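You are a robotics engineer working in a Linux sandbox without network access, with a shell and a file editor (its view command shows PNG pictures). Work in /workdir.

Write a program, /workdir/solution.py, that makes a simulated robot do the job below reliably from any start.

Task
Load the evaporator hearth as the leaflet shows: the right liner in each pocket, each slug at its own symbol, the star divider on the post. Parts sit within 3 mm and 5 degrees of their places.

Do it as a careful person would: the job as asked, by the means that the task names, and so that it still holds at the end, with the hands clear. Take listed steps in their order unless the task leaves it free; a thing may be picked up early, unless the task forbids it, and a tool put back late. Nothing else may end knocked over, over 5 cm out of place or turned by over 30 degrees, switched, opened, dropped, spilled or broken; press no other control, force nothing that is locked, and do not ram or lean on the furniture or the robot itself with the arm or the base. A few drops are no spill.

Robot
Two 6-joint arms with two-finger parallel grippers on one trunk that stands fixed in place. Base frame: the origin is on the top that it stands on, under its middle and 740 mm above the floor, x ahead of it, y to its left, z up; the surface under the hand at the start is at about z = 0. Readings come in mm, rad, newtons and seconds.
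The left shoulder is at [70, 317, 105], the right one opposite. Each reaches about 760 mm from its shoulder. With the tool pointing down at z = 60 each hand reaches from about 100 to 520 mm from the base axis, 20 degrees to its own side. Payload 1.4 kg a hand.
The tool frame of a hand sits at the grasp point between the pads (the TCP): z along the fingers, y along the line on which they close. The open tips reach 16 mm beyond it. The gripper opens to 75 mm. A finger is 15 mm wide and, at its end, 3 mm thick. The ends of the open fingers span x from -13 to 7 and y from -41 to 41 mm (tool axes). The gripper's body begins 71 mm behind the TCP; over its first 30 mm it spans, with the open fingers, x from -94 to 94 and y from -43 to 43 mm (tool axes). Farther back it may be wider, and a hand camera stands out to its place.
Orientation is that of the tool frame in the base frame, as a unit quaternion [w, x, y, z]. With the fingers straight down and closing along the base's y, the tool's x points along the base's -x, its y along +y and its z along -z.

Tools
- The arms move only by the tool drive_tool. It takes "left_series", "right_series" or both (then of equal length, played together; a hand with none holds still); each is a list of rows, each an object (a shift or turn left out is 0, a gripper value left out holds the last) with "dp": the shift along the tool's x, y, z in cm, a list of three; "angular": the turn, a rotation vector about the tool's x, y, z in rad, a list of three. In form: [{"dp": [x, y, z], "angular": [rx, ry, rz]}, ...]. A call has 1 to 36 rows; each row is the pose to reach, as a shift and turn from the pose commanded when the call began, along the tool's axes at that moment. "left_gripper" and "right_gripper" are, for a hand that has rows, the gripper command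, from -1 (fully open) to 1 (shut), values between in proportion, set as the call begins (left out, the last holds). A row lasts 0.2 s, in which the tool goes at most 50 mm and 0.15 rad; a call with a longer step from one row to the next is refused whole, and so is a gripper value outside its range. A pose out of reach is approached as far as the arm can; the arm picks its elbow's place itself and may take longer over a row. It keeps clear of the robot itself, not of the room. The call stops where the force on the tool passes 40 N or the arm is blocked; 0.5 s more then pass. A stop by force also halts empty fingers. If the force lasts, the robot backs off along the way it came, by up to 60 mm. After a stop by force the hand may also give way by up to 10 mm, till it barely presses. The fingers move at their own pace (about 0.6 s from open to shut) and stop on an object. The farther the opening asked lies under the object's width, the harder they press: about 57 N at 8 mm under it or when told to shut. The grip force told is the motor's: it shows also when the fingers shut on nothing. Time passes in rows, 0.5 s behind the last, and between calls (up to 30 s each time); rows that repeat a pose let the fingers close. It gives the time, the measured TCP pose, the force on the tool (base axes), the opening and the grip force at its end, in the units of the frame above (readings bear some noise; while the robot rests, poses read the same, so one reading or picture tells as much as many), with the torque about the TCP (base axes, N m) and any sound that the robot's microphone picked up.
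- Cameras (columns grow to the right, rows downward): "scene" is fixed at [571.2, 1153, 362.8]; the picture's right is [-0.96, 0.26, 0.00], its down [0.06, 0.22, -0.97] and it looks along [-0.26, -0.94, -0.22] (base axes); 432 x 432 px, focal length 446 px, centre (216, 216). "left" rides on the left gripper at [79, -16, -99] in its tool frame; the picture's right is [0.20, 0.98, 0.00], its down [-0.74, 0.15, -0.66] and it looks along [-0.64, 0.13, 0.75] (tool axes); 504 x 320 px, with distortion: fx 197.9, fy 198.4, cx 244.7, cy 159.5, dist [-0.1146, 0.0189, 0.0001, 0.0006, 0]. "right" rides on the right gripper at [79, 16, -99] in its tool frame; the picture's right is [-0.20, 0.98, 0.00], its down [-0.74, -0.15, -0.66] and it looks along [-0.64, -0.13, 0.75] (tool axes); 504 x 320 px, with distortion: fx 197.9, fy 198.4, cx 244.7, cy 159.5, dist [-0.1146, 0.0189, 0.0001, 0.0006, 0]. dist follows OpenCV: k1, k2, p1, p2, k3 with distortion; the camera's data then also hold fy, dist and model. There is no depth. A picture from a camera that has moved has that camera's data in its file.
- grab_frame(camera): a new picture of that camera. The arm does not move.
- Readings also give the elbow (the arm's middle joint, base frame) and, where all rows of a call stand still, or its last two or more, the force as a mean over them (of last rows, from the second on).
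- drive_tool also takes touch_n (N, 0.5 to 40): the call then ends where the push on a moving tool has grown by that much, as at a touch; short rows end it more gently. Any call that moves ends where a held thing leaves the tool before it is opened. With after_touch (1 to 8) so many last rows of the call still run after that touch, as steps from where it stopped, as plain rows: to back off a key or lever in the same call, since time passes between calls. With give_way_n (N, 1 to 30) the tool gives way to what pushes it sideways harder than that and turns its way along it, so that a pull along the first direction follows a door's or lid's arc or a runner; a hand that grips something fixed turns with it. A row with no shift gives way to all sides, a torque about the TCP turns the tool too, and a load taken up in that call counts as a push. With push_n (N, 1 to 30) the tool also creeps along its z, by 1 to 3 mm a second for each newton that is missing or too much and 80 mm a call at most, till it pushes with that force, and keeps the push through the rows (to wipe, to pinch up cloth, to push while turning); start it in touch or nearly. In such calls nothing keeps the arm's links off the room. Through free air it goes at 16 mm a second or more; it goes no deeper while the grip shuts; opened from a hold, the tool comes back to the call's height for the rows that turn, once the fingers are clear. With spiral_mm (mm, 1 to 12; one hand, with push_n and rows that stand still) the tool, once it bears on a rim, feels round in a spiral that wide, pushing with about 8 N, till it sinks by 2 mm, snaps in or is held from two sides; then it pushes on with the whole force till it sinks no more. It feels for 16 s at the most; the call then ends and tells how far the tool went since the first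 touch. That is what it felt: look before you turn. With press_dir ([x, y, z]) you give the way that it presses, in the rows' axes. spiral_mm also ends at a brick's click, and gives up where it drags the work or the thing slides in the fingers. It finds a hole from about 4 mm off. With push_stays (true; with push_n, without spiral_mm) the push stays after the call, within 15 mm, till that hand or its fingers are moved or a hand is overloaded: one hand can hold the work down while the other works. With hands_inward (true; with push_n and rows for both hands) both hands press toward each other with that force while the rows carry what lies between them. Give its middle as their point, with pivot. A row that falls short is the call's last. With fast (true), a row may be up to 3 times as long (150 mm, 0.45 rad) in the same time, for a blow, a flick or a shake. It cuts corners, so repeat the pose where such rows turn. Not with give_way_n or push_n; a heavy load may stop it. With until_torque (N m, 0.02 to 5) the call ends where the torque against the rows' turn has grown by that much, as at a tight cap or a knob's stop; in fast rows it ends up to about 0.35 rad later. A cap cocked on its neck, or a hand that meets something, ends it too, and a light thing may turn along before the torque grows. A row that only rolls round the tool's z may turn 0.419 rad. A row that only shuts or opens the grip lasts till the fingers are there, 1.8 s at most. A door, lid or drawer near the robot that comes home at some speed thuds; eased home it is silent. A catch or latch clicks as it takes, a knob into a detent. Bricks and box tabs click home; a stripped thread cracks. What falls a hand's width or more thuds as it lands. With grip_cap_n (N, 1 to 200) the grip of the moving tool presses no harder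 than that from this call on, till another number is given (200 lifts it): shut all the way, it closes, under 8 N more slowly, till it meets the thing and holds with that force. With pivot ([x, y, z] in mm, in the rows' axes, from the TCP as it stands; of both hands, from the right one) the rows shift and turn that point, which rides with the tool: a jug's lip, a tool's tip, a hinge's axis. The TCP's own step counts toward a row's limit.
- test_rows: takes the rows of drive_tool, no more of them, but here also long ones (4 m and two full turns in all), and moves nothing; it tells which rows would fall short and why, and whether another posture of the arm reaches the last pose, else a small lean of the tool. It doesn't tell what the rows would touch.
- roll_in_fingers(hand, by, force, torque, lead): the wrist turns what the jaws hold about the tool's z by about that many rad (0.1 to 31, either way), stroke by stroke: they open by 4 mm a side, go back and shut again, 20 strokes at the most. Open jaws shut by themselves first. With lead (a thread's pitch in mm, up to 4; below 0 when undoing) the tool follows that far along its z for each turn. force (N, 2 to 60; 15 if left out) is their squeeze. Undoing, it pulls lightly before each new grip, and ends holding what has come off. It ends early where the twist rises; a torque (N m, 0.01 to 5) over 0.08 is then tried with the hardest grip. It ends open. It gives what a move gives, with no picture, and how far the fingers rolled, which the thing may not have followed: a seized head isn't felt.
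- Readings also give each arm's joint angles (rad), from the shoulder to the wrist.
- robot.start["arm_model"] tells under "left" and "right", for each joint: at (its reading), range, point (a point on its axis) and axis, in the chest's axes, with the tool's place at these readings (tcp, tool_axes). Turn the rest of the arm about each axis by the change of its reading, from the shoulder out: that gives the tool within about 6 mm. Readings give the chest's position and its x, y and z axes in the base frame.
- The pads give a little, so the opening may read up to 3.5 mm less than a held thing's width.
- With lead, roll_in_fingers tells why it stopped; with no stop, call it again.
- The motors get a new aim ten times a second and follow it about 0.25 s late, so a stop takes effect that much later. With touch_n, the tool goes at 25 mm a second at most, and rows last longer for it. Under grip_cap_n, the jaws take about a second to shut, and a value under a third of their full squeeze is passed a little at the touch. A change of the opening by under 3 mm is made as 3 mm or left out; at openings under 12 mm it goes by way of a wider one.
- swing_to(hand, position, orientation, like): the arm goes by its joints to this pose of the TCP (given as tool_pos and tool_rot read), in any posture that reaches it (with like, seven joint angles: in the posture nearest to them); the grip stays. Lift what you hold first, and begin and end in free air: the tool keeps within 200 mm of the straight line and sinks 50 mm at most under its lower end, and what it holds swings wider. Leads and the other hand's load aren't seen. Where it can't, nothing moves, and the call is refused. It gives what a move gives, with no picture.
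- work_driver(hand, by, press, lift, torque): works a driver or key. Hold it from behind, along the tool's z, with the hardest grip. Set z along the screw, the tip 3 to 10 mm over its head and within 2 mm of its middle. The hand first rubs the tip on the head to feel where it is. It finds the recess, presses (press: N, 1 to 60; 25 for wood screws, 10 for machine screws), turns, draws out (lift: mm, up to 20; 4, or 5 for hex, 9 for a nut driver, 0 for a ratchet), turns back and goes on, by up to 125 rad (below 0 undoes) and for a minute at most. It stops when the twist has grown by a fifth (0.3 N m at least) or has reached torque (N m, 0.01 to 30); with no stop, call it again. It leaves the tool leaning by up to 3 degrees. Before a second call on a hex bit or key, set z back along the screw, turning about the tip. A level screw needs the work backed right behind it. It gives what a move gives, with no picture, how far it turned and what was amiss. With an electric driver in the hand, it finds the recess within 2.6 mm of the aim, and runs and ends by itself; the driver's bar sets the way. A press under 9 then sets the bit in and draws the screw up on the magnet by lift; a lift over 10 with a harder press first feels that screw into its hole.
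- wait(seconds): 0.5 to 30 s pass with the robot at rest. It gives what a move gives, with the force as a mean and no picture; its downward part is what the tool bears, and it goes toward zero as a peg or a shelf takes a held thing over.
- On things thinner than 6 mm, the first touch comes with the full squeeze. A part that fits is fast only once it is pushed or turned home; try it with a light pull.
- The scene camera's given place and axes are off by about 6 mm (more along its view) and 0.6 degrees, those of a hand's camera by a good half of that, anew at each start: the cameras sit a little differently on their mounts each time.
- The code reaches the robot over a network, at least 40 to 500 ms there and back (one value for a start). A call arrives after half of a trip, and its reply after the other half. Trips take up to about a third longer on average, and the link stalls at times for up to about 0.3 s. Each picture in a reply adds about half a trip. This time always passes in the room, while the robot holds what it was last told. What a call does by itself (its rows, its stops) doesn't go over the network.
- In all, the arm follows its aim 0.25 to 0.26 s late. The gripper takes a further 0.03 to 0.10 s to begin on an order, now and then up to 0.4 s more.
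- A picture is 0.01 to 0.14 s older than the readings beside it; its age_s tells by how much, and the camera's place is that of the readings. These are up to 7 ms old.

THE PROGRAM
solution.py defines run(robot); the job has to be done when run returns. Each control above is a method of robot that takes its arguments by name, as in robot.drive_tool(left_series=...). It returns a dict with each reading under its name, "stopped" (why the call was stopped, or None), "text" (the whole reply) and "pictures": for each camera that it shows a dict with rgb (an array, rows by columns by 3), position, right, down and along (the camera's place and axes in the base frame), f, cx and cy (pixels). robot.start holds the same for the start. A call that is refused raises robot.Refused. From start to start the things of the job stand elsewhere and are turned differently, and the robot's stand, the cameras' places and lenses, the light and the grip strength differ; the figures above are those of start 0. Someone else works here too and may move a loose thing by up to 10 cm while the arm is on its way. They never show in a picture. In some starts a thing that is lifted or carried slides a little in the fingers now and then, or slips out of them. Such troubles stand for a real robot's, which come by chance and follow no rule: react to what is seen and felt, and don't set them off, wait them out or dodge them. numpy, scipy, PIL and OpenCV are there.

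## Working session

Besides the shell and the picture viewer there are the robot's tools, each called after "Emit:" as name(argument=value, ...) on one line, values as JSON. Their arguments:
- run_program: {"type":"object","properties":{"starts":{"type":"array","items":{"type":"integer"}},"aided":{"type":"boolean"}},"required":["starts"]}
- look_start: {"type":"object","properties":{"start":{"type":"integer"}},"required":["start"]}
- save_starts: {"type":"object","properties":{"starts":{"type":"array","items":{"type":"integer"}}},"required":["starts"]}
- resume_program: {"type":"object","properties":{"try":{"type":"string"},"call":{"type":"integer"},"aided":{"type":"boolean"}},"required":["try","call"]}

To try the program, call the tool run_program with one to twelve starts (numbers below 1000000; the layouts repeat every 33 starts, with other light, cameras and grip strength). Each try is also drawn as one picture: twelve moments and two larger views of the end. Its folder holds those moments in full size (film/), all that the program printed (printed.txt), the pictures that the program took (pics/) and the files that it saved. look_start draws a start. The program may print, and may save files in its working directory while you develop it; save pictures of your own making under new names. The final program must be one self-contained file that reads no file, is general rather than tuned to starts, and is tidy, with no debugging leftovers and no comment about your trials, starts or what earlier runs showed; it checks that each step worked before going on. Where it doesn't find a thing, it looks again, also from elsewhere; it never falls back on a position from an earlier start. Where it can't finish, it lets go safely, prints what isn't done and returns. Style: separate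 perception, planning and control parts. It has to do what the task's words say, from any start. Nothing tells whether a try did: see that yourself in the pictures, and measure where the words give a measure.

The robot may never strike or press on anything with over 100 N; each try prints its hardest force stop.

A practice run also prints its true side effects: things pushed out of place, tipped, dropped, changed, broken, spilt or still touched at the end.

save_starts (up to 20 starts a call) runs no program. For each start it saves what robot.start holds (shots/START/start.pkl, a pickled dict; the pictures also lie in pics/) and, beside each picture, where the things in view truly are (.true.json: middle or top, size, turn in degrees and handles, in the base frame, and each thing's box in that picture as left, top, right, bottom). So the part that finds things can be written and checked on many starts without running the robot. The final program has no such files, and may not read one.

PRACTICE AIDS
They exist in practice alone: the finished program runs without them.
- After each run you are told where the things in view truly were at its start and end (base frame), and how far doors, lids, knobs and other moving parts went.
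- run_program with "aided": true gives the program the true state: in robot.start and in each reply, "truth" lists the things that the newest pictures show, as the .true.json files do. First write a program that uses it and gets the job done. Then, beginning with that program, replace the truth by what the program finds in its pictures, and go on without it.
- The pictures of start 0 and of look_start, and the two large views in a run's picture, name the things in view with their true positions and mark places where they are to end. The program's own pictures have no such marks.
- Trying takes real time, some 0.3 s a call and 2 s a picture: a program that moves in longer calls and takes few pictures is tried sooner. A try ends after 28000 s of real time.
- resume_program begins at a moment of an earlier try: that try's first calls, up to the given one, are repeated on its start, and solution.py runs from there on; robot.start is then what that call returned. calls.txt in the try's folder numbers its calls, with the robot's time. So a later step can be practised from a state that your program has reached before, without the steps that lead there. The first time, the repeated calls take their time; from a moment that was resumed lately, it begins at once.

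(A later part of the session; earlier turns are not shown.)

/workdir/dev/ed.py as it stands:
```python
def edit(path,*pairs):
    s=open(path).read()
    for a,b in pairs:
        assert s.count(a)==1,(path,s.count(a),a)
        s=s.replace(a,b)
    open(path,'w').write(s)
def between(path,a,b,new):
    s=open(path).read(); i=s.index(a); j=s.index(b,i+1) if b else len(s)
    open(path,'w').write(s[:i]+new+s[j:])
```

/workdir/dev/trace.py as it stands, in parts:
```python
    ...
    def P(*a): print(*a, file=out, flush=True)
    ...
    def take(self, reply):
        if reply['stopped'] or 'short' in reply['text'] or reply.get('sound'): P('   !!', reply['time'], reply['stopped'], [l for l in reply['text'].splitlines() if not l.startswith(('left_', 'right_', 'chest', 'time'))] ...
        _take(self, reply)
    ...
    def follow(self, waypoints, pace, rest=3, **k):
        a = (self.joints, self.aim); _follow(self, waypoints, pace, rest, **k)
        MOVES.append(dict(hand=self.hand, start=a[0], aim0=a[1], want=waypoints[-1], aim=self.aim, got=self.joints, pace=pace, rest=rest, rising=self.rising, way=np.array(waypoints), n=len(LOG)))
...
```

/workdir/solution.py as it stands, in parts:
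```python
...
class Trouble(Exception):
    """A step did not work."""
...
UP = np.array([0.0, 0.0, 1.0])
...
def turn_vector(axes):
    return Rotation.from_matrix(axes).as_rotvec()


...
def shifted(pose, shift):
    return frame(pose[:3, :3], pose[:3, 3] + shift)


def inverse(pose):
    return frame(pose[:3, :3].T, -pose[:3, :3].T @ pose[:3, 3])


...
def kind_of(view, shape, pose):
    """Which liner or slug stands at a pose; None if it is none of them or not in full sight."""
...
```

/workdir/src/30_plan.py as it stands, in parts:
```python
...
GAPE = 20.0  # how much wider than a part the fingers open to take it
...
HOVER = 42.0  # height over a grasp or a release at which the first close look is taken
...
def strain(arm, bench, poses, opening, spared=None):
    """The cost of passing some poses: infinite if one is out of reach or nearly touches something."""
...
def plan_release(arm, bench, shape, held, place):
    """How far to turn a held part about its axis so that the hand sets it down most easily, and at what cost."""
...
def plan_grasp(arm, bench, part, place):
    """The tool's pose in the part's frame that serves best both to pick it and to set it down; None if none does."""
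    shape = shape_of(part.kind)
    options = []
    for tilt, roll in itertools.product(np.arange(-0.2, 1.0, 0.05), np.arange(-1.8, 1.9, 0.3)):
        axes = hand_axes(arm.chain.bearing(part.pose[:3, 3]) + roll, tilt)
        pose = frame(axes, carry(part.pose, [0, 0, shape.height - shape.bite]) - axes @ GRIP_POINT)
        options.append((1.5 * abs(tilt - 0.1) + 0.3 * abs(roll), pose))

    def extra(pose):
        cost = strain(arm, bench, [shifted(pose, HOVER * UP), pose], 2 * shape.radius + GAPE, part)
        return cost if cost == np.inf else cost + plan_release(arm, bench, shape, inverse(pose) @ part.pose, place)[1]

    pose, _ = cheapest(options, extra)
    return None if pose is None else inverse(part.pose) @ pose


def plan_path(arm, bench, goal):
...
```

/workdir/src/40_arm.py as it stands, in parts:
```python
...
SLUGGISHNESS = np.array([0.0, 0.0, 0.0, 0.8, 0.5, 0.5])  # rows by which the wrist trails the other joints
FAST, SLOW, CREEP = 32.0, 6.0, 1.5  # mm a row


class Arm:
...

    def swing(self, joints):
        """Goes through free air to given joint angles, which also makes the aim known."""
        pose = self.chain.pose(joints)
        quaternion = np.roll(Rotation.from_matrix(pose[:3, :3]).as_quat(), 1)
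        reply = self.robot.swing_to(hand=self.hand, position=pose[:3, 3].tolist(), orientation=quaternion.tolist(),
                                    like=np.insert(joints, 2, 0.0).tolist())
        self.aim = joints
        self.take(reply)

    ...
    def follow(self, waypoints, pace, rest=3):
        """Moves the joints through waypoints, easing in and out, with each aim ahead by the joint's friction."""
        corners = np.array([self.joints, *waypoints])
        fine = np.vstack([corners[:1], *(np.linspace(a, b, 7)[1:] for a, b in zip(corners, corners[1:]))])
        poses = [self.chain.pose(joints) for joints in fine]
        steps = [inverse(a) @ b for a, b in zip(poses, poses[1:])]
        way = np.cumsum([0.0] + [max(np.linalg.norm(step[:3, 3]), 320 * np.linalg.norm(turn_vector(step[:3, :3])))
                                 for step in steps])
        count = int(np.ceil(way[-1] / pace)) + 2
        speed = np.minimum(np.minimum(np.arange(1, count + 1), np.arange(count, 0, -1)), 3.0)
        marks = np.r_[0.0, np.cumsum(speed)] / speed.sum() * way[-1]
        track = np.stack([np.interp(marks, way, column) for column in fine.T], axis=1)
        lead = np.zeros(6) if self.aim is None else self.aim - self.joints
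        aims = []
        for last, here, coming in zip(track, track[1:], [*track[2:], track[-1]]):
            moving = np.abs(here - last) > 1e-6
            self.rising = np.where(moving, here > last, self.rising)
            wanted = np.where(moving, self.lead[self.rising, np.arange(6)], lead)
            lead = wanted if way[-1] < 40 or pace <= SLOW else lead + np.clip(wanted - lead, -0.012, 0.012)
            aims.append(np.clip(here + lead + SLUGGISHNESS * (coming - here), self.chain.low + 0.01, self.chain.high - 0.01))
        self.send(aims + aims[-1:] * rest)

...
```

```bash
cd /workdir && cat src/50_job.py dev/trace.py dev/lib.py dev/ed.py dev/o.sh dev/v.py
```

```text
# ======================================================================================
# Control: the job
# ======================================================================================

GRIP_FORCE = 30.0
STEEPEST_DIVIDER_GRIP = 0.37


def over_foot(arm, bearing, radius, height, tilt):
    return frame(hand_axes(bearing, tilt), [*(arm.chain.foot + radius * direction(bearing)), height])


class Job:
    def __init__(self, robot):
        self.left, self.right = Arm(robot, "left"), Arm(robot, "right")
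        self.bench = Bench()

    # ---- moving

    def travel(self, arm, goal):
        path = plan_path(arm, self.bench, goal)
        if path is None:
            raise Trouble(f"the {arm.hand} arm has no free way")
        arm.follow(path, FAST)

    def park(self, arm):
        """Draws an arm in and swings it to its own side."""
        poses = [over_foot(arm, arm.chain.bearing(arm.pose[:3, 3]), 200, 200, 0.5), over_foot(arm, 1.5 * arm.side, 250, 200, 0.5)]
        arm.follow([arm.joints_for(pose) for pose in poses], FAST, 0)
        self.bench.idle_arm = np.vstack(arm.chain.balls(arm.joints, FULL_OPENING))

    def look_at(self, arm, target, distance, aside=0.0):
        pose = plan_view(arm, self.bench, target, distance, aside)
        if pose is None:
            raise Trouble(f"the {arm.hand} camera can't be brought over {np.round(target[:2])}")
        self.travel(arm, pose)
        return arm.view()

    # ---- looking

    def survey(self):
        arm, bench = self.left, self.bench
        shots = []
        arm.follow([arm.joints_for(over_foot(arm, arm.chain.bearing(arm.pose[:3, 3]), 185, 220, 0.36))], FAST, 0)
        for bearing in (0.8, 0.2, -0.4, -1.05):
            arm.follow([arm.joints_for(over_foot(arm, bearing, 185, 220, 0.36))], FAST)
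            shots.append((arm.picture(), arm.read_pose))
        arm.calibrate([picture for picture, _ in shots])
        middle = arm.chain.foot + (250, -100)
        (score, hearth), shot = max(((spot_hearth(arm.view(*shot), middle, 420), shot) for shot in shots), key=lambda found: found[0][0])
        bench.hearth = fix_hearth(arm, arm.view(*shot), hearth, (), 10.0, COARSE_TO_FINE)
        if bench.hearth is None:
            raise Trouble("the hearth isn't in sight")
        views = [arm.view(*shot) for shot in shots]
        bench.leaflet = find_leaflet(views, bench.hearth)
        for name in TRAY_SIZES:
            score, tray = max((spot_tray(view, name, middle, 460, bench.trays.values()) for view in views), key=lambda found: found[0])
            bench.trays[name] = tray
        away = [(*bench.hearth[:2, 3], 150), (0, 0, 120), (*self.right.chain.foot, 120)]
        away += [(*tray[:2, 3], 110) for tray in bench.trays.values()]
        for view in views:
            hide_leaflet(view, bench.leaflet)
        score, pose = max((spot_divider(view, middle, 560, 0.0, away) for view in views), key=lambda found: found[0])
        bench.loose.append(Part("divider", pose))
        view = self.look_at(arm, carry(bench.hearth, HEARTH_TOP * UP), 230)
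        hearth = fix_hearth(arm, view, bench.hearth, (), 25.0, COARSE_TO_FINE)
        bench.hearth = read_labels(view, hearth)

    def fix_tray(self, arm, view, name, slack):
        bench = self.bench
        drums = [(*bench.hearth[:2, 3], HEARTH_RADIUS + 10, HEARTH_TOP)]
        drums += [(*part.pose[:2, 3], shape_of(part.kind).radius + 2, 28.0) for part in bench.loose]
        tray = fix_tray(arm, view, name, bench.trays[name], drums, slack, COARSE_TO_FINE[1:] if slack > 10 else COARSE_TO_FINE[3:])
        if tray is None:
            raise Trouble(f"the {name} tray isn't where it was")
        for part in bench.loose:
            if apart(part.pose, tray) < 130:
                part.pose = tray @ inverse(bench.trays[name]) @ part.pose
        bench.trays[name] = tray

    def take_stock(self, arm, shape, aside):
        bench = self.bench
        arm.grip(FULL_OPENING, 1)
        view = self.look_at(arm, carry(bench.trays[shape.name], 20 * UP), 290, aside)
        self.fix_tray(arm, view, shape.name, 30.0)
        bench.loose = [part for part in bench.loose if shape_of(part.kind) is not shape]
        for pose in spot_cups(view, shape, bench.trays[shape.name][:2, 3], 140, TRAY_FLOOR):
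            kind = kind_of(view, shape, pose)
            if kind and apart(pose, bench.hearth) > HEARTH_RADIUS + 20:
                bench.loose.append(Part(kind, pose))
        print("stock:", [part.kind for part in bench.loose])

    def find(self, arm, kind):
        for aside in (0.0, 0.6, -0.6, None):
            parts = [part for part in self.bench.loose if part.kind == kind]
            if parts:
                return min(parts, key=lambda part: np.linalg.norm(part.pose[:2, 3] - arm.chain.foot))
            if aside is not None:
                self.take_stock(arm, shape_of(kind), aside)
        raise Trouble(f"no {kind} is in sight")

    def locate(self, arm, part, slack):
        """Takes a close look at a part and updates its pose."""
        view, shape = arm.view(), shape_of(part.kind)
        if shape is DIVIDER:
            floor = part.pose[2, 3]
            pose = spot_divider(view, part.pose[:2, 3], 200, floor)[1] if slack > 10 else part.pose
            pose = pose @ standing((0, 0), SIXTH * np.round(yaw_of(inverse(pose) @ part.pose) / SIXTH))
            outline = moved(standing((0, 0), 0.0, floor), divider_outline(carry(inverse(pose), view.eye)))
            pose = level(arm, view, shifted(pose, -floor * UP), outline, 5.0, COARSE_TO_FINE[2:])
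            if pose is None:
                raise Trouble("the divider isn't where it was")
            part.pose = shifted(pose, floor * UP)
            return
        self.fix_tray(arm, view, shape.name, slack)
        quality, pose = fix_cup(view, shape, part.pose, min(slack, 8.0))
        if quality < 0.45 or kind_of(view, shape, pose) not in (part.kind, None):
            self.bench.loose.remove(part)
            raise Trouble(f"the {part.kind} {shape.name} isn't where it was {quality:.2f} {kind_of(view, shape, pose)}")
        part.pose = pose

    def seat_of(self, kind, target):
        """The pose that a part is to have in a pocket, on the post or in a tray."""
        if target in self.bench.trays:
            return shifted(self.bench.trays[target], TRAY_FLOOR * UP)
        return self.bench.hearth @ standing(pocket_place(target) if target in SYMBOLS else (0, 0), SIXTH / 2, shape_of(kind).seat)

    def locate_target(self, arm, target, slack):
        """Takes a close look at the held part and at the place where it is to go."""
        view, bench = arm.view(), self.bench
        if arm.load:
            shape = shape_of(arm.load.kind)
            pose = fix_held(view, shape, arm.pose, arm.pose @ arm.load.pose)
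            if pose is None:
                raise Trouble(f"the {arm.load.kind} isn't seen in the fingers")
            arm.load.pose = inverse(arm.pose) @ pose
            hide_part(view, shape, pose)
        if target in bench.trays:
            self.fix_tray(arm, view, target, slack)
            return view
        hearth = fix_hearth(arm, view, bench.hearth, bench.loaded, slack, COARSE_TO_FINE[1:] if slack > 10 else COARSE_TO_FINE[3:])
        if hearth is None:
            raise Trouble("the hearth isn't where it was")
        bench.hearth = hearth
        return view

    # ---- handling

    def pick(self, arm, part, grasp):
        shape = shape_of(part.kind)
        arm.grip(2 * shape.radius + GAPE, 1)
        self.travel(arm, shifted(part.pose @ grasp, HOVER * UP))
        self.locate(arm, part, 20.0)
        if apart(arm.pose, part.pose @ grasp) > 25:
            raise Trouble(f"the {part.kind} stands elsewhere than thought")
        arm.line(shifted(part.pose @ grasp, (shape.bite + 9) * UP), SLOW)
        self.locate(arm, part, 5.0)
        arm.settle(shifted(part.pose @ grasp, (shape.bite + 9) * UP), 3.0)
        arm.line(part.pose @ grasp, SLOW, 1)
        arm.settle(part.pose @ grasp, 1.3)
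        arm.grip(0.0, 6, grip_cap_n=GRIP_FORCE)
        if abs(arm.opening - 2 * shape.radius + 1) > 4:
            raise Trouble(f"the fingers closed to {arm.opening:.0f} mm on the {part.kind}")
        self.locate(arm, part, 5.0)
        self.bench.loose.remove(part)
        arm.load = Part(part.kind, inverse(arm.pose) @ part.pose)
        arm.line(shifted(arm.pose, 30 * UP), 2 * SLOW, 0)

    def place(self, arm, target):
        kind, shape = arm.load.kind, shape_of(arm.load.kind)
        yaw, _ = plan_release(arm, self.bench, shape, arm.load.pose, self.seat_of(kind, target))

        def goal(height):
            return self.seat_of(kind, target) @ standing((0, 0), yaw, height) @ inverse(arm.load.pose)

        mouth = {LINER: HEARTH_TOP, SLUG: LINER.seat + LINER.height, DIVIDER: POST_TOP}[shape]
        self.travel(arm, goal(HOVER))
        self.locate_target(arm, target, 20.0)
        above = mouth - shape.seat + 4
        arm.line(goal(above), SLOW)
        for _ in range(3):
            self.locate_target(arm, target, 5.0)
            if apart(arm.pose, goal(above)) < (0.7 if shape is DIVIDER else 2.0):
                break
            arm.settle(goal(above), 0.7)
        tips = carry(goal(0.0), [[7, 0, 16], [-8, 0, 16]])[:, 2].min()
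        drop = max(1.0, mouth + 1.0 - tips) if shape is not DIVIDER else 1.0
        arm.line(goal(drop), CREEP if shape is DIVIDER else 2 * CREEP)
        P("    release", kind, ((arm.pose @ arm.load.pose) - self.seat_of(kind, target))[:3, 3].round(1), round(drop, 1))
        arm.view()
        arm.grip(2 * shape.radius + 10, 3)
        arm.load = None
        try:
            arm.line(shifted(arm.pose, 35 * UP), SLOW)
        except Trouble:
            arm.line(shifted(arm.pose, 25 * UP), SLOW)

    def run(self):
        for arm in (self.left, self.right):
            arm.swing(arm.joints)
        self.park(self.right)
        self.survey()
        arm = self.left
        for kind, symbol in (*LEAFLET_STEPS, ("divider", "post")):
            for _ in range(2):
                part = self.find(arm, kind)
                try:
                    self.pick(arm, part, plan_grasp(arm, self.bench, part, self.seat_of(kind, symbol)))
                    break
                except Trouble as trouble:
                    print(trouble)
            self.place(arm, symbol)
            self.bench.loaded.append((kind, symbol))
            view = self.locate_target(arm, symbol, 5.0)
            P("    seating", kind, *(np.round(x, 2) for x in seating(view, shape_of(kind), self.seat_of(kind, symbol))))


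def run(robot):
    Job(robot).run()


# ---- dev tracing
import pickle as _pk, time as _tm, traceback as _tb
_run = run
def run(robot):
    np.set_printoptions(precision=1, suppress=True, linewidth=220)
    out = open('out.txt', 'w'); LOG = []; G = globals(); cur = {}
    def P(*a): print(*a, file=out, flush=True)
    G['P'] = P
    def flush():
        if 'im' in cur: cv2.imwrite(f"v{cur['n']:03d}.jpg", cur.pop('im')[:480], [1, 88])
    _view = Arm.view
    def view(self, picture=None, read=None):
        if picture is not None: return _view(self, picture, read)
        flush(); r = self.robot.grab_frame(camera=self.hand); p = r['pictures'][self.hand]; v = _view(self, p)
        tag = '/'.join(f.name for f in _tb.extract_stack()[-3:-1]); b = cur['job'].bench
        LOG.append(dict(tag=tag, hand=self.hand, pic=p, read=self.read_pose, opening=self.opening, truth=r.get('truth'), lean=self.lean, rise=self.rise, doubt=self.doubt,
                        mount=self.mount, balance=self.balance, load=self.load and (self.load.kind, self.load.pose), hearth=b.hearth, leaflet=b.leaflet, trays=dict(b.trays),
                        loose=[(q.kind, q.pose) for q in b.loose], loaded=list(b.loaded)))
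        cur.update(v=v, n=len(LOG) - 1, im=cv2.resize(np.ascontiguousarray(np.asarray(p['rgb'])[..., ::-1]), None, fx=2, fy=2, interpolation=cv2.INTER_CUBIC))
        cv2.putText(cur['im'], f"{cur['n']} {tag}", (150, 20), 0, .6, (0, 255, 255), 1, cv2.LINE_AA)
        P(f"v{cur['n']} t{self.reply['time']:.0f} {tag}", self.pose[:3, 3], f"tilt {np.degrees(np.arctan2(-self.pose[2,0],-self.pose[2,2])):.0f} roll {np.degrees(roll_of(self,self.pose)):.0f} open {self.opening:.1f} F", self.reading('force'))
        return v
    Arm.view = view
    _fit = View.fit
    def fit(self, outline, *a, **k):
        f = _fit(self, outline, *a, **k); cur['fit'] = f
        if self is cur.get('v') and 'im' in cur and f.quality > .3 and (len(a) < 3 or a[2][-1] < 2):
            for p in (self.pixels(moved(f.motion, outline)[:, :3]) + .5) * 2 - .5: cv2.circle(cur['im'], tuple(np.round(np.clip(p, -9999, 9999) * 16).astype(int).tolist()), 8, (0, 255, 0), -1, cv2.LINE_AA, 4)
        return f
    View.fit = fit
    def wrap_(name, show):
        f = G[name]
        def g(*a, **k):
            t = _tm.process_time(); r = f(*a, **k); s = show(r, *a); t = _tm.process_time() - t
            if s or t > 2: P('   ', name, s, f'[{t:.1f}s]' if t > 1 else '')
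            return r
        G[name] = g
    def d6(m): return np.r_[m[:3, 3], np.degrees(turn_vector(m[:3, :3]))]
    wrap_('level', lambda r, arm, v, p, *a: f"q{cur['fit'].quality:.2f} s{cur['fit'].seen:.2f} " + ('None' if r is None else f"d{r[:2,3]-p[:2,3]} lean{np.degrees(arm.lean[:2])} rise {arm.rise:.1f}"))
    wrap_('fix_held', lambda r, v, sh, tool, p, *a: f"q{fix_held.s[0]:.2f}/{fix_held.s[1]:.2f} " + ('None' if r is None else '' if r is p else f"top{carry(inverse(tool)@r,sh.height*UP)} was{carry(inverse(tool)@p,sh.height*UP)} rot{np.degrees(tool[:3,:3].T@turn_vector(r[:3,:3]@p[:3,:3].T))}"))
    wrap_('plan_grasp', lambda r, *a: '' if r is not None else 'None'); wrap_('plan_path', lambda r, *a: '' if r is not None else 'None')
    _take = Arm.take
    def take(self, reply):
        if reply['stopped'] or 'short' in reply['text'] or reply.get('sound'): P('   !!', reply['time'], reply['stopped'], [l for l in reply['text'].splitlines() if not l.startswith(('left_', 'right_', 'chest', 'time'))])
        _take(self, reply)
    Arm.take = take
    MOVES = []; _follow = Arm.follow
    def follow(self, waypoints, pace, rest=3, **k):
        a = (self.joints, self.aim); _follow(self, waypoints, pace, rest, **k)
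        MOVES.append(dict(hand=self.hand, start=a[0], aim0=a[1], want=waypoints[-1], aim=self.aim, got=self.joints, pace=pace, rest=rest, rising=self.rising, way=np.array(waypoints), n=len(LOG)))
    Arm.follow = follow
    _init = Job.__init__
    def init(self, robot): _init(self, robot); cur['job'] = self
    Job.__init__ = init
    _ti = Trouble.__init__
    def ti(self, *a): _ti(self, *a); P('   TROUBLE', *a)
    Trouble.__init__ = ti
    try: _run(robot)
    except Exception: _tb.print_exc(limit=-3); P(_tb.format_exc())
    flush(); _pk.dump(dict(start=dict(robot.start), log=LOG, moves=MOVES), open('log.pkl', 'wb'))
import glob,pickle,json,sys,time
exec(''.join(open(f).read() for f in sorted(glob.glob('/workdir/src/*.py'))))
np.set_printoptions(precision=2,suppress=True,linewidth=200)
sys.path.insert(0,'/workdir/dev')
from mont import mont
class FakeRobot:
    def __init__(s,start): s.start=start
def start(i): return pickle.load(open(f'/workdir/shots/{i}/start.pkl','rb'))
def truth(i):
    t={}
    for f in glob.glob(f'/workdir/shots/{i}/pics/*.true.json'):
        j=json.load(open(f))
        for x in (j if isinstance(j,list) else j.get('things',j.get('truth'))): t[x['name']]=x
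    return t
def load(run):
    d=pickle.load(open(f'/workdir/runs/{run}/log.pkl','rb'))
    L=Arm(FakeRobot(d['start']),'left'); L.mount=find_mount(d['start']['pictures']['left'],1,75)
    L.balance=find_balance([e['pic'] for e in d['log'][:3]])
    return d,L
def at(arm,e):
    q=np.roll(Rotation.from_matrix(e['read'][:3,:3]).as_quat(),1)
    arm.take({f'{arm.hand}_tool_pos':e['read'][:3,3],f'{arm.hand}_tool_rot':q,f'{arm.hand}_opening':e['opening'],'stopped':None,'text':''})
def img(v): return np.ascontiguousarray((np.clip(v,0,1)*255).astype(np.uint8)[...,::-1])
def sheet(ims,out,cols):
    h=max(i.shape[0] for i in ims); w=max(i.shape[1] for i in ims); rows=(len(ims)+cols-1)//cols
    S=np.zeros((rows*h,cols*w,3),np.uint8)
    for k,i in enumerate(ims):
        if i.ndim==2: i=np.dstack([i]*3)
        S[k//cols*h:k//cols*h+i.shape[0],k%cols*w:k%cols*w+i.shape[1]]=i
    cv2.imwrite(out,S)
def text(im,s,xy=(2,11),c=(0,255,255)): cv2.putText(im,str(s),(int(xy[0]),int(xy[1])),0,.38,c,1,cv2.LINE_AA); return im
RUNS=[p.split('/')[-2] for p in sorted(glob.glob('/workdir/runs/009*/log.pkl')+glob.glob('/workdir/runs/010*/log.pkl'))]
def draw(v,outs,k=1,im=None,c=(0,255,0)):
    if im is None: im=cv2.resize(img(v.rgb),None,fx=k,fy=k,interpolation=cv2.INTER_CUBIC)
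    for p in (v.pixels(outs[:,:3])+.5)*k-.5: cv2.circle(im,tuple(np.round(p*16).astype(int).tolist()),8,c,-1,cv2.LINE_AA,4)
    return im
def calib(r):
    d,L=load(r); res=[]
    for e in d['log'][:3]:
        at(L,e); v=L.view(e['pic']); res.append(spot_hearth(v,(300,200),420))
    k=int(np.argmax([s for s,p in res])); H=res[k][1]; e=d['log'][k]; at(L,e); v=L.view(e['pic'])
    H=fix_hearth(L,v,H,reaches=COARSE_TO_FINE)
    T={}
    for e in [d['start']]+d['log'][:5]+[e for e in d['log'] if e['tag']=='slug']:
        for x in e['truth']: T.setdefault(x['name']+str(x['centre']) if 'liner' in x['name'][3:] else x['name'],x)
    return d,L,H,T
def tp(x): return standing(x['centre'],np.radians(x['yaw']),x['foot_top_z'][0])
NAMES={'gold':'Au','titanium':'Ti','germanium':'Ge','aluminium':'Al','copper':'Cu','silica':'SiO2','graphite':'graphite','alumina':'alumina','molybdenum':'molybdenum','star':'divider'}
def truths(i):
    t={}
    for f in glob.glob(f'/workdir/shots/{i}/pics/*.true.json'):
        j=json.load(open(f))
        for x in (j if isinstance(j,list) else j.get('things',j.get('truth'))): t[x['name']+str(x['centre'])]=x
    return list(t.values())
def true_bench(i):
    b=Bench(); b.hearth=standing((303,135),np.radians(135)) if i in (8,11,17,26) else standing((269,245),np.pi) if i==6 else standing((228,300),np.pi) if i==19 else standing((369,195),np.radians(135))
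    for x in truths(i):
        n=x['name'].split()[0]
        if n=='leaflet': b.leaflet=tp(x)
        if n in NAMES: b.loose.append(Part(NAMES[n],tp(x)))
        if x['name'].endswith('tray'): b.trays[n]=tp(x)
    return b
def log(run): return pickle.load(open(f'/workdir/runs/{run}/log.pkl','rb'))
def restore(d,n):
    e=d['log'][n]; J=Job(FakeRobot(d['start'])); A=getattr(J,e['hand']); at(A,e)
    for k in ('lean','rise','doubt','mount','balance'): setattr(A,k,e[k])
    A.load=e['load'] and Part(*e['load']); b=J.bench; b.hearth=e['hearth']; b.leaflet=e['leaflet']; b.trays=dict(e['trays']); b.loose=[Part(*x) for x in e['loose']]; b.loaded=list(e['loaded'])
    return J,A,A.view(e['pic']),e
def tpart(e,kind,near):
    c=[x for x in e['truth'] if NAMES.get(x['name'].split()[0])==kind]
    return min(c,key=lambda x:np.linalg.norm(np.array(x['centre'])-near)) if c else None
def edit(path,*pairs):
    s=open(path).read()
    for a,b in pairs:
        assert s.count(a)==1,(path,s.count(a),a)
        s=s.replace(a,b)
    open(path,'w').write(s)
def between(path,a,b,new):
    s=open(path).read(); i=s.index(a); j=s.index(b,i+1) if b else len(s)
    open(path,'w').write(s[:i]+new+s[j:])
#!/bin/bash
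# compact log: dev/o.sh run from to
awk -v a=$2 -v b=$3 '/^v[0-9]/{n=substr($1,2)+0; if(n>=a&&n<=b)printf "\n"} n>=a&&n<=b{printf "%s |",$0}' /workdir/runs/$1/out.txt | sed -E 's/ +/ /g; s/\[ /[/g; s/locate_target/lt/; s/lean\[[^]]*\]//g' | cut -c1-${4:-330}; echo
import sys,cv2,numpy as np
# dev/v.py run n n n ... [full]
run=sys.argv[1]; full='full' in sys.argv; ims=[]
for a in sys.argv[2:]:
    if a=='full': continue
    if '_' in a: run=a; continue
    im=cv2.imread(f'/workdir/runs/{run}/v{int(a):03d}.jpg')
    im=cv2.resize(im,(504,240),interpolation=cv2.INTER_AREA) if full else im[60:400,230:734].copy()
    cv2.putText(im,run[-3:]+' '+a,(4,14),0,.5,(0,255,255),1,cv2.LINE_AA); ims.append(im)
c=min(3,len(ims))
while len(ims)%c: ims.append(ims[0]*0)
cv2.imwrite('/workdir/view/a.png',np.vstack([np.hstack(ims[i:i+c]) for i in range(0,len(ims),c)]))
```

```bash
cd /workdir && ls runs | tail -20 && grep -h "seating\|release" runs/012_start*/out.txt | cut -c1-200; grep -h TROUBLE runs/012*/out.txt
```

```text
007_start3
007_start36
007_start69
008_start0
009_start0
010_start39
010_start41
010_start43
010_start45
010_start52
010_start55
010_start58
010_start59
010_start63
010_start64
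011_start3
012_start3
012_start52
012_start55
012_start58
    release graphite [-0.2 -0.8  4.3] 5.1
    seating graphite 0.67 [0. 0.] 0.58 1.0 [-0.4 -0.1  0. ] [0.2 0.8 0. ]
    release graphite [-0.9  0.4  1.8] 3.2
    seating graphite 0.73 [ 0.  -0.5] 0.59 1.0 [ 0.7 -0.8 -1.8] [-0.4 -0.  -0. ]
    release graphite [-0.2 -1.1  5. ] 3.2
    seating graphite 0.74 [0.  0.5] 0.61 1.0 [ 0.6  0.3 -1.4] [-1.   0.9 -0. ]
    release alumina [0.7 0.2 2.2] 2.2
    seating alumina 0.85 [-0.5  0. ] 0.96 1.0 [-1.4  0.1  1.6] [-0.3 -1.3 -0. ]
    release molybdenum [-0.2 -0.   3.5] 3.8
    seating molybdenum 0.67 [-0.5  0. ] 0.65 1.0 [-1.6  0.2  0.9] [-4.3  6.   0. ]
    release graphite [ 0.3 -0.8  2.9] 3.5
    seating graphite 0.72 [ 0.5 -0.5] 0.65 1.0 [ 0.2 -0.2 -0.2] [-0.2  1.  -0. ]
    release graphite [-0.2  0.5  2.4] 2.1
    seating graphite 0.67 [0. 0.] 0.58 1.0 [ 0.  -0.3 -0.6] [-0.   1.2 -0. ]
   TROUBLE the molybdenum liner isn't where it was 0.46 graphite
   TROUBLE the molybdenum liner isn't where it was 0.52 graphite
   TROUBLE the graphite liner isn't where it was 0.42 graphite
   TROUBLE the graphite liner isn't where it was 0.35 graphite
   TROUBLE the graphite liner isn't where it was 0.42 graphite
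   TROUBLE the graphite liner isn't where it was 0.44 graphite
```

```bash
cd /workdir && dev/o.sh 012_start3 0 26
```

```text
 level q0.86 s1.00 d[-11.6 -3.2]  rise 0.3 |
v0 t39 survey/look_at [376.3 197.9 174.7] tilt 11 roll -1 open 75.0 F [-5.2 1.2 -4.7] | level q0.78 s0.82 d[-6.6 8. ]  rise 1.1 |
v1 t44 take_stock/look_at [396.3 398.5 190.1] tilt 17 roll 0 open 75.0 F [-0.9 -0.4 -3. ] | level q0.68 s0.74 d[3. 7.1]  rise 0.7 |
v2 t48 pick/locate [430.4 335.7 78. ] tilt 6 roll 0 open 57.9 F [4. 1.1 2. ] | level q0.72 s0.83 d[3.8 -1. ]  rise 0.5 |
v3 t51 pick/locate [432.6 334.8 50.8] tilt 6 roll -0 open 57.9 F [-0.3 -0.5 2. ] | level q0.72 s0.82 d[0.4 -0.1]  rise 0.7 |
v4 t56 pick/locate [431.8 335.8 31.7] tilt 6 roll -1 open 36.3 F [0.2 0.9 2.4] | level q0.69 s0.76 d[-0.1 1.1]  rise 0.5 |
v5 t62 place/lt [403.2 162.5 106.2] tilt 5 roll -5 open 36.3 F [7.6 -2.5 1.1] | fix_held q0.51/0.51 | level q0.66 s0.64 d[0.9 -0.8]  rise -0.3 |
v6 t65 place/lt [406.1 164.2 84.3] tilt 5 roll -5 open 36.3 F [5.4 -2.9 0.8] | fix_held q0.44/0.44 | level q0.65 s0.62 d[0.4 1.7]  rise -0.3 | release graphite [-0.2 -0.8 4.3] 5.1 |
v7 t68 run/place [405.7 164.1 72.8] tilt 5 roll -6 open 36.3 F [4.2 -2.3 1.5] |
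v8 t72 run/lt [405.7 162.8 108.1] tilt 5 roll -6 open 48.3 F [-4. 1.4 -1.1] | level q0.66 s0.68 d[-0.8 -1.7]  rise -0.2 | seating graphite 0.67 [0. 0.] 0.58 1.0 [-0.4 -0.1 0. ] [0.2 0.8 0. ] |
v9 t78 pick/locate [459. 493.5 77.1] tilt 6 roll -0 open 58.5 F [-1.7 -1. 1.4] | level q0.76 s0.48 d[-9.3 -0.9]  rise 0.9 |
v10 t81 pick/locate [450.5 489.4 44. ] tilt 5 roll -0 open 58.5 F [8.4 4.9 1.2] | level q0.68 s0.47 d[1.1 -0.7]  rise 0.2 |
v11 t89 pick/locate [451. 488.9 33.2] tilt 6 roll -0 open 36.9 F [-1.3 0.6 1. ] | level q0.73 s0.42 d[-0.2 -1.4]  rise 0.4 |
v12 t96 place/lt [318.2 190.5 114.7] tilt 6 roll 1 open 36.9 F [3.9 -0.8 1.6] | fix_held q0.47/0.48 | level q0.74 s0.72 d[-0.7 -3.2]  rise -0.2 |
v13 t99 place/lt [319.2 186.6 88. ] tilt 6 roll 2 open 36.9 F [0.7 1.2 2. ] | fix_held q0.46/0.47 | level q0.73 s0.68 d[-0.8 -0.7]  rise -0.2 | release graphite [-0.9 0.4 1.8] 3.2 |
v14 t102 run/place [317.4 186.3 72.3] tilt 5 roll 2 open 36.9 F [2.5 -0.9 5.3] |
v15 t107 run/lt [316. 184.7 109.2] tilt 6 roll 3 open 48.0 F [0.7 -0.3 -2.6] | level q0.79 s0.75 d[1.2 1.9]  rise -0.1 | seating graphite 0.73 [0. -0.5] 0.59 1.0 [0.7 -0.8 -1.8] [-0.4 -0. -0. ] |
v16 t113 pick/locate [505.4 448.2 76.9] tilt 11 roll 0 open 57.9 F [1.4 -0.4 2.2] | level q0.74 s0.53 d[1.4 4. ]  rise 0.7 |
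v17 t116 pick/locate [507.1 451.4 47.5] tilt 11 roll -0 open 57.9 F [3.9 0.7 2.2] | level q0.72 s0.48 d[-0.3 1.7]  rise 0.5 |
v18 t127 pick/locate [507.1 453.3 33.8] tilt 11 roll -0 open 36.9 F [-7.9 -2.3 0. ] | level q0.72 s0.46 d[0.2 -0.7]  rise 0.6 |
v19 t133 place/lt [385.1 249.8 117.2] tilt 12 roll -4 open 36.9 F [5.9 0.2 1.3] | fix_held q0.54/0.55 | level q0.73 s0.72 d[-4.6 0.5]  rise -0.2 |
v20 t136 place/lt [381.4 249.9 93.7] tilt 12 roll -4 open 36.9 F [0.6 0.6 1.9] | fix_held q0.54/0.55 | level q0.70 s0.68 d[-0.1 -0.4]  rise 0.1 |
v21 t145 place/lt [379.1 248.3 90.3] tilt 11 roll -4 open 36.9 F [5.2 -1.1 -0.4] | fix_held q0.51/0.51 | level q0.66 s0.71 d[0.7 1.4]  rise -0.2 | release graphite [-0.2 -1.1 5. ] 3.2 |
v22 t149 run/place [378.9 249. 75.9] tilt 11 roll -4 open 36.9 F [-0.7 -0.7 1.9] |
v23 t153 run/lt [379.4 248.5 110. ] tilt 12 roll -4 open 47.7 F [1.2 -1.2 -3.8] | level q0.74 s0.82 d[0.4 -0.5]  rise 0.4 | seating graphite 0.74 [0. 0.5] 0.61 1.0 [0.6 0.3 -1.4] [-1. 0.9 -0. ] |
v24 t158 pick/locate [372.4 376.7 78.2] tilt 6 roll 0 open 57.9 F [-0.9 -0.6 2.2] | level q0.73 s0.77 d[3.8 -2.3]  rise 1.8 |
v25 t161 pick/locate [375.2 375.8 53.7] tilt 6 roll 1 open 57.9 F [0.7 -0.2 1.6] | level q0.68 s0.76 d[0.3 0.2]  rise 1.8 |
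v26 t168 pick/locate [375.5 375.8 34.2] tilt 6 roll 1 open 36.3 F [-1.3 -0.7 1.6] | level q0.66 s0.67 d[-0. 0.5]  rise 2.0 |
```

View /workdir/start0/pics/000_scene.png

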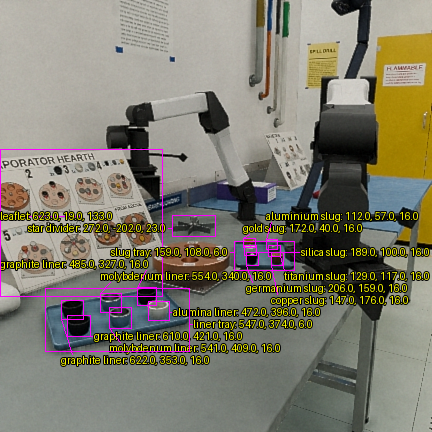

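```bash
cd /workdir && for r in 3 55 52 58; do echo == $r; grep -B3 TROUBLE runs/012_start$r/out.txt | grep "^v" | cut -c1-80; done; tail -5 runs/012_start58/out.txt | cut -c1-200
```

```text
== 3
v40 t237 pick/locate [472.9 395.2  34.4] tilt 6 roll -0 open 36.6 F [-5.6 -1.9 -
v42 t246 pick/locate [470.4 393.5  67.7] tilt 4 roll -0 open 57.3 F [6.7 1.5 1.3
== 55
v4 t63 pick/locate [503.5 345.5  33.5] tilt 5 roll 0 open 36.4 F [-8.1 -1.  -1. 
v7 t80 pick/locate [531.6 503.1  32.5] tilt 17 roll -1 open 37.1 F [-4.  -2.7  0
== 52
v11 t101 pick/locate [227.2 623.6  33.8] tilt 6 roll -3 open 37.0 F [-2.3 -4.8 -
v14 t116 pick/locate [300.7 623.6  33.5] tilt 6 roll -0 open 36.8 F [-1.5 -0.4  
== 58
           ~~~~~~~~~~~~^^
Refused: row 12 steps farther than a row can; nothing moved
```

```bash
cd /workdir && python3 dev/v.py 012_start3 39 40 42 012_start55 3 4 7 012_start52 10 11 14
```

```text
(no output)
```

View /workdir/view/a.png

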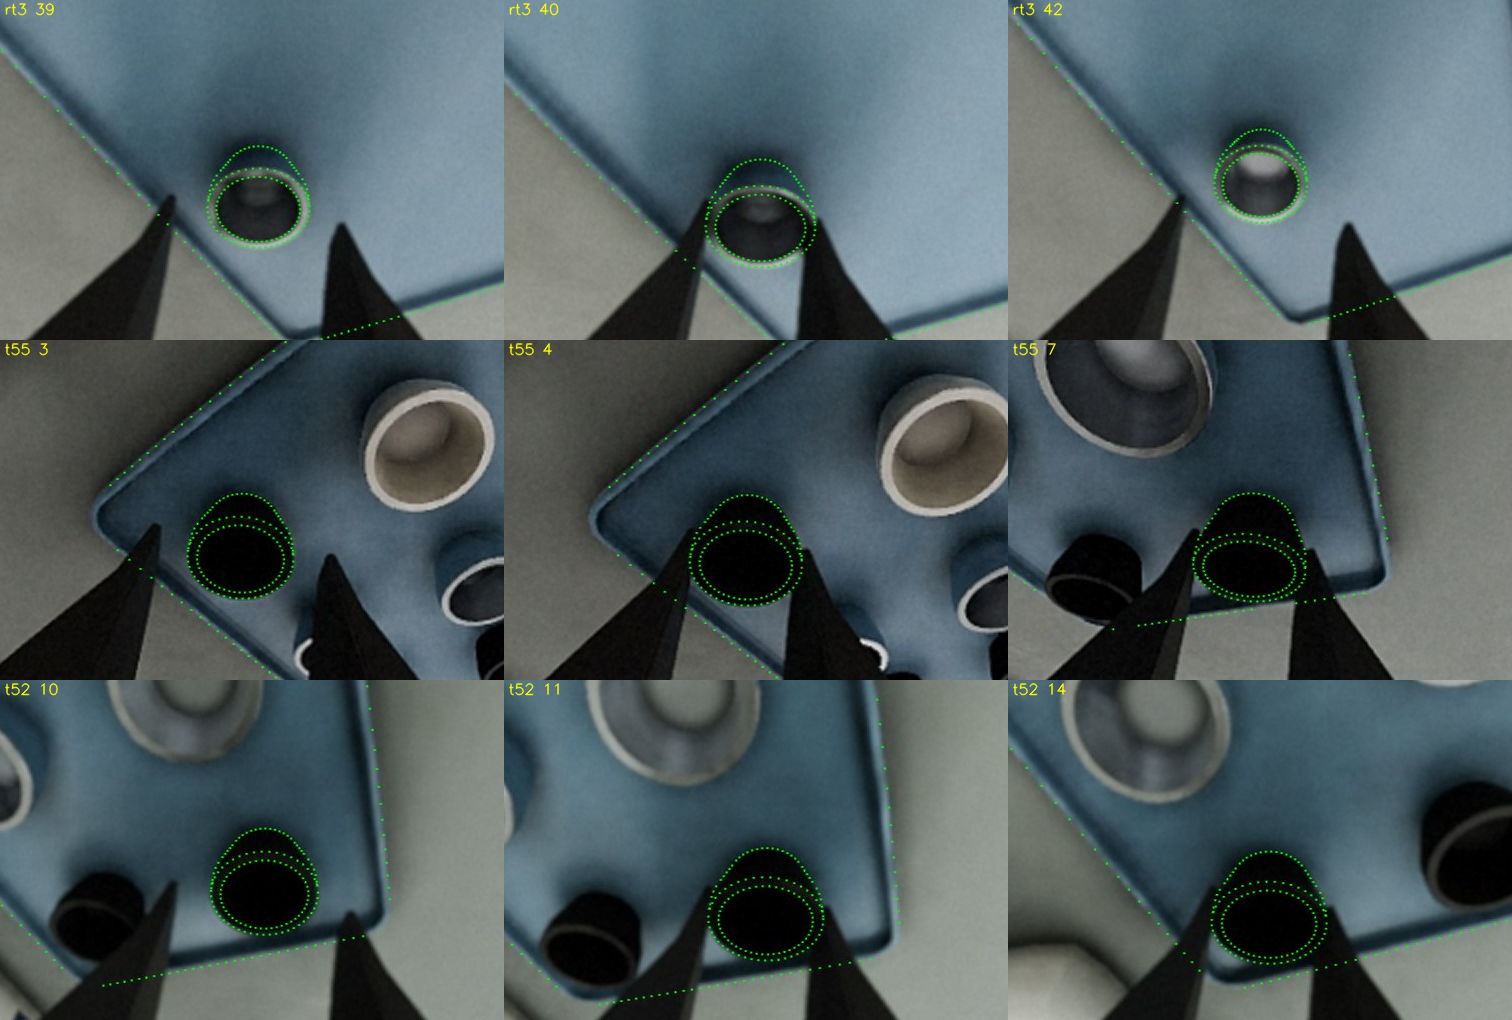

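```bash
cd /workdir && cat > /tmp/e.py <<'EOF'
import sys; sys.path.insert(0,'/workdir/dev')
from ed import *
between('src/40_arm.py','    def swing(self, joints):','    def follow(', '''    def call(self, control, **arguments):
        try:
            return getattr(self.robot, control)(**arguments)
        except self.robot.Refused as refusal:
            raise Trouble(f"the {self.hand} arm refused a move: {refusal}") from refusal

    def swing(self, joints):
        """Goes through free air to given joint angles, which also makes the aim known."""
        pose = self.chain.pose(joints)
        quaternion = np.roll(Rotation.from_matrix(pose[:3, :3]).as_quat(), 1)
        reply = self.call("swing_to", hand=self.hand, position=pose[:3, 3].tolist(), orientation=quaternion.tolist(),
                          like=np.insert(joints, 2, 0.0).tolist())
        self.aim = joints
        self.take(reply)

    def send(self, aims, **options):
        """Drives through a list of joint angles, one for each row, or more rows where a step is too long for one."""
        stops = [self.joints if self.aim is None else self.aim]
        for aim in aims:
            count = 1 + int(stride(self.chain.pose(stops[-1]), self.chain.pose(aim)) / LONGEST_ROW)
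            stops.extend(np.linspace(stops[-1], aim, count + 1)[1:])
        for first in range(1, len(stops), 36):
            batch = stops[first:first + 36]
            start = inverse(self.chain.pose(self.joints if self.aim is None else self.aim))
            steps = [start @ self.chain.pose(aim) for aim in batch]
            rows = [{"dp": (step[:3, 3] / 10).tolist(), "angular": turn_vector(step[:3, :3]).tolist()} for step in steps]
            reply = self.call("drive_tool", **{f"{self.hand}_series": rows}, **options)
            self.aim = batch[-1]
            self.take(reply)
            if reply["stopped"]:
                raise Trouble(f"the {self.hand} arm was stopped: {reply['stopped']}")

''')
edit('src/40_arm.py',
('''        steps = [inverse(a) @ b for a, b in zip(poses, poses[1:])]
        way = np.cumsum([0.0] + [max(np.linalg.norm(step[:3, 3]), 320 * np.linalg.norm(turn_vector(step[:3, :3])))
                                 for step in steps])
''','''        way = np.cumsum([0.0, *map(stride, poses, poses[1:])])
'''),
('FAST, SLOW, CREEP = 32.0, 6.0, 1.5  # mm a row\n','''LONGEST_ROW, FAST, SLOW, CREEP = 42.0, 32.0, 6.0, 1.5  # mm a row


def stride(start, end):
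    """The length of a step between two poses, with a turn counted as the robot's limits count it."""
    step = inverse(start) @ end
    return max(np.linalg.norm(step[:3, 3]), 320 * np.linalg.norm(turn_vector(step[:3, :3])))
'''))
edit('src/30_plan.py',
('''        options.append((1.5 * abs(tilt - 0.1) + 0.3 * abs(roll), pose))

    def extra(pose):
        cost = strain(arm, bench, [shifted(pose, HOVER * UP), pose], 2 * shape.radius + GAPE, part)
        return cost if cost == np.inf else cost + plan_release(arm, bench, shape, inverse(pose) @ part.pose, place)[1]
''','''        options.append((1.5 * abs(tilt - 0.1) + 0.3 * abs(roll), pose))
    release_costs = {}

    def extra(pose):
        cost = strain(arm, bench, [shifted(pose, HOVER * UP), pose], 2 * shape.radius + GAPE, part)
        lean = round(pose[2, 0], 3)
        if cost < np.inf and lean not in release_costs:
            release_costs[lean] = plan_release(arm, bench, shape, inverse(pose) @ part.pose, place)[1]
        return cost + release_costs.get(lean, 0.0)
'''))
edit('src/50_job.py',
('''        if quality < 0.45 or kind_of(view, shape, pose) not in (part.kind, None):''','''        P("    cup", round(quality, 2), (pose - part.pose)[:2, 3])
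        if quality < 0.28:'''),
('''{quality:.2f} {kind_of(view, shape, pose)}")''','''{quality:.2f}")'''))
EOF
python3 /tmp/e.py && cat src/*.py dev/trace.py > solution.py && python3 -c "import solution"
```

```text
(no output)
```

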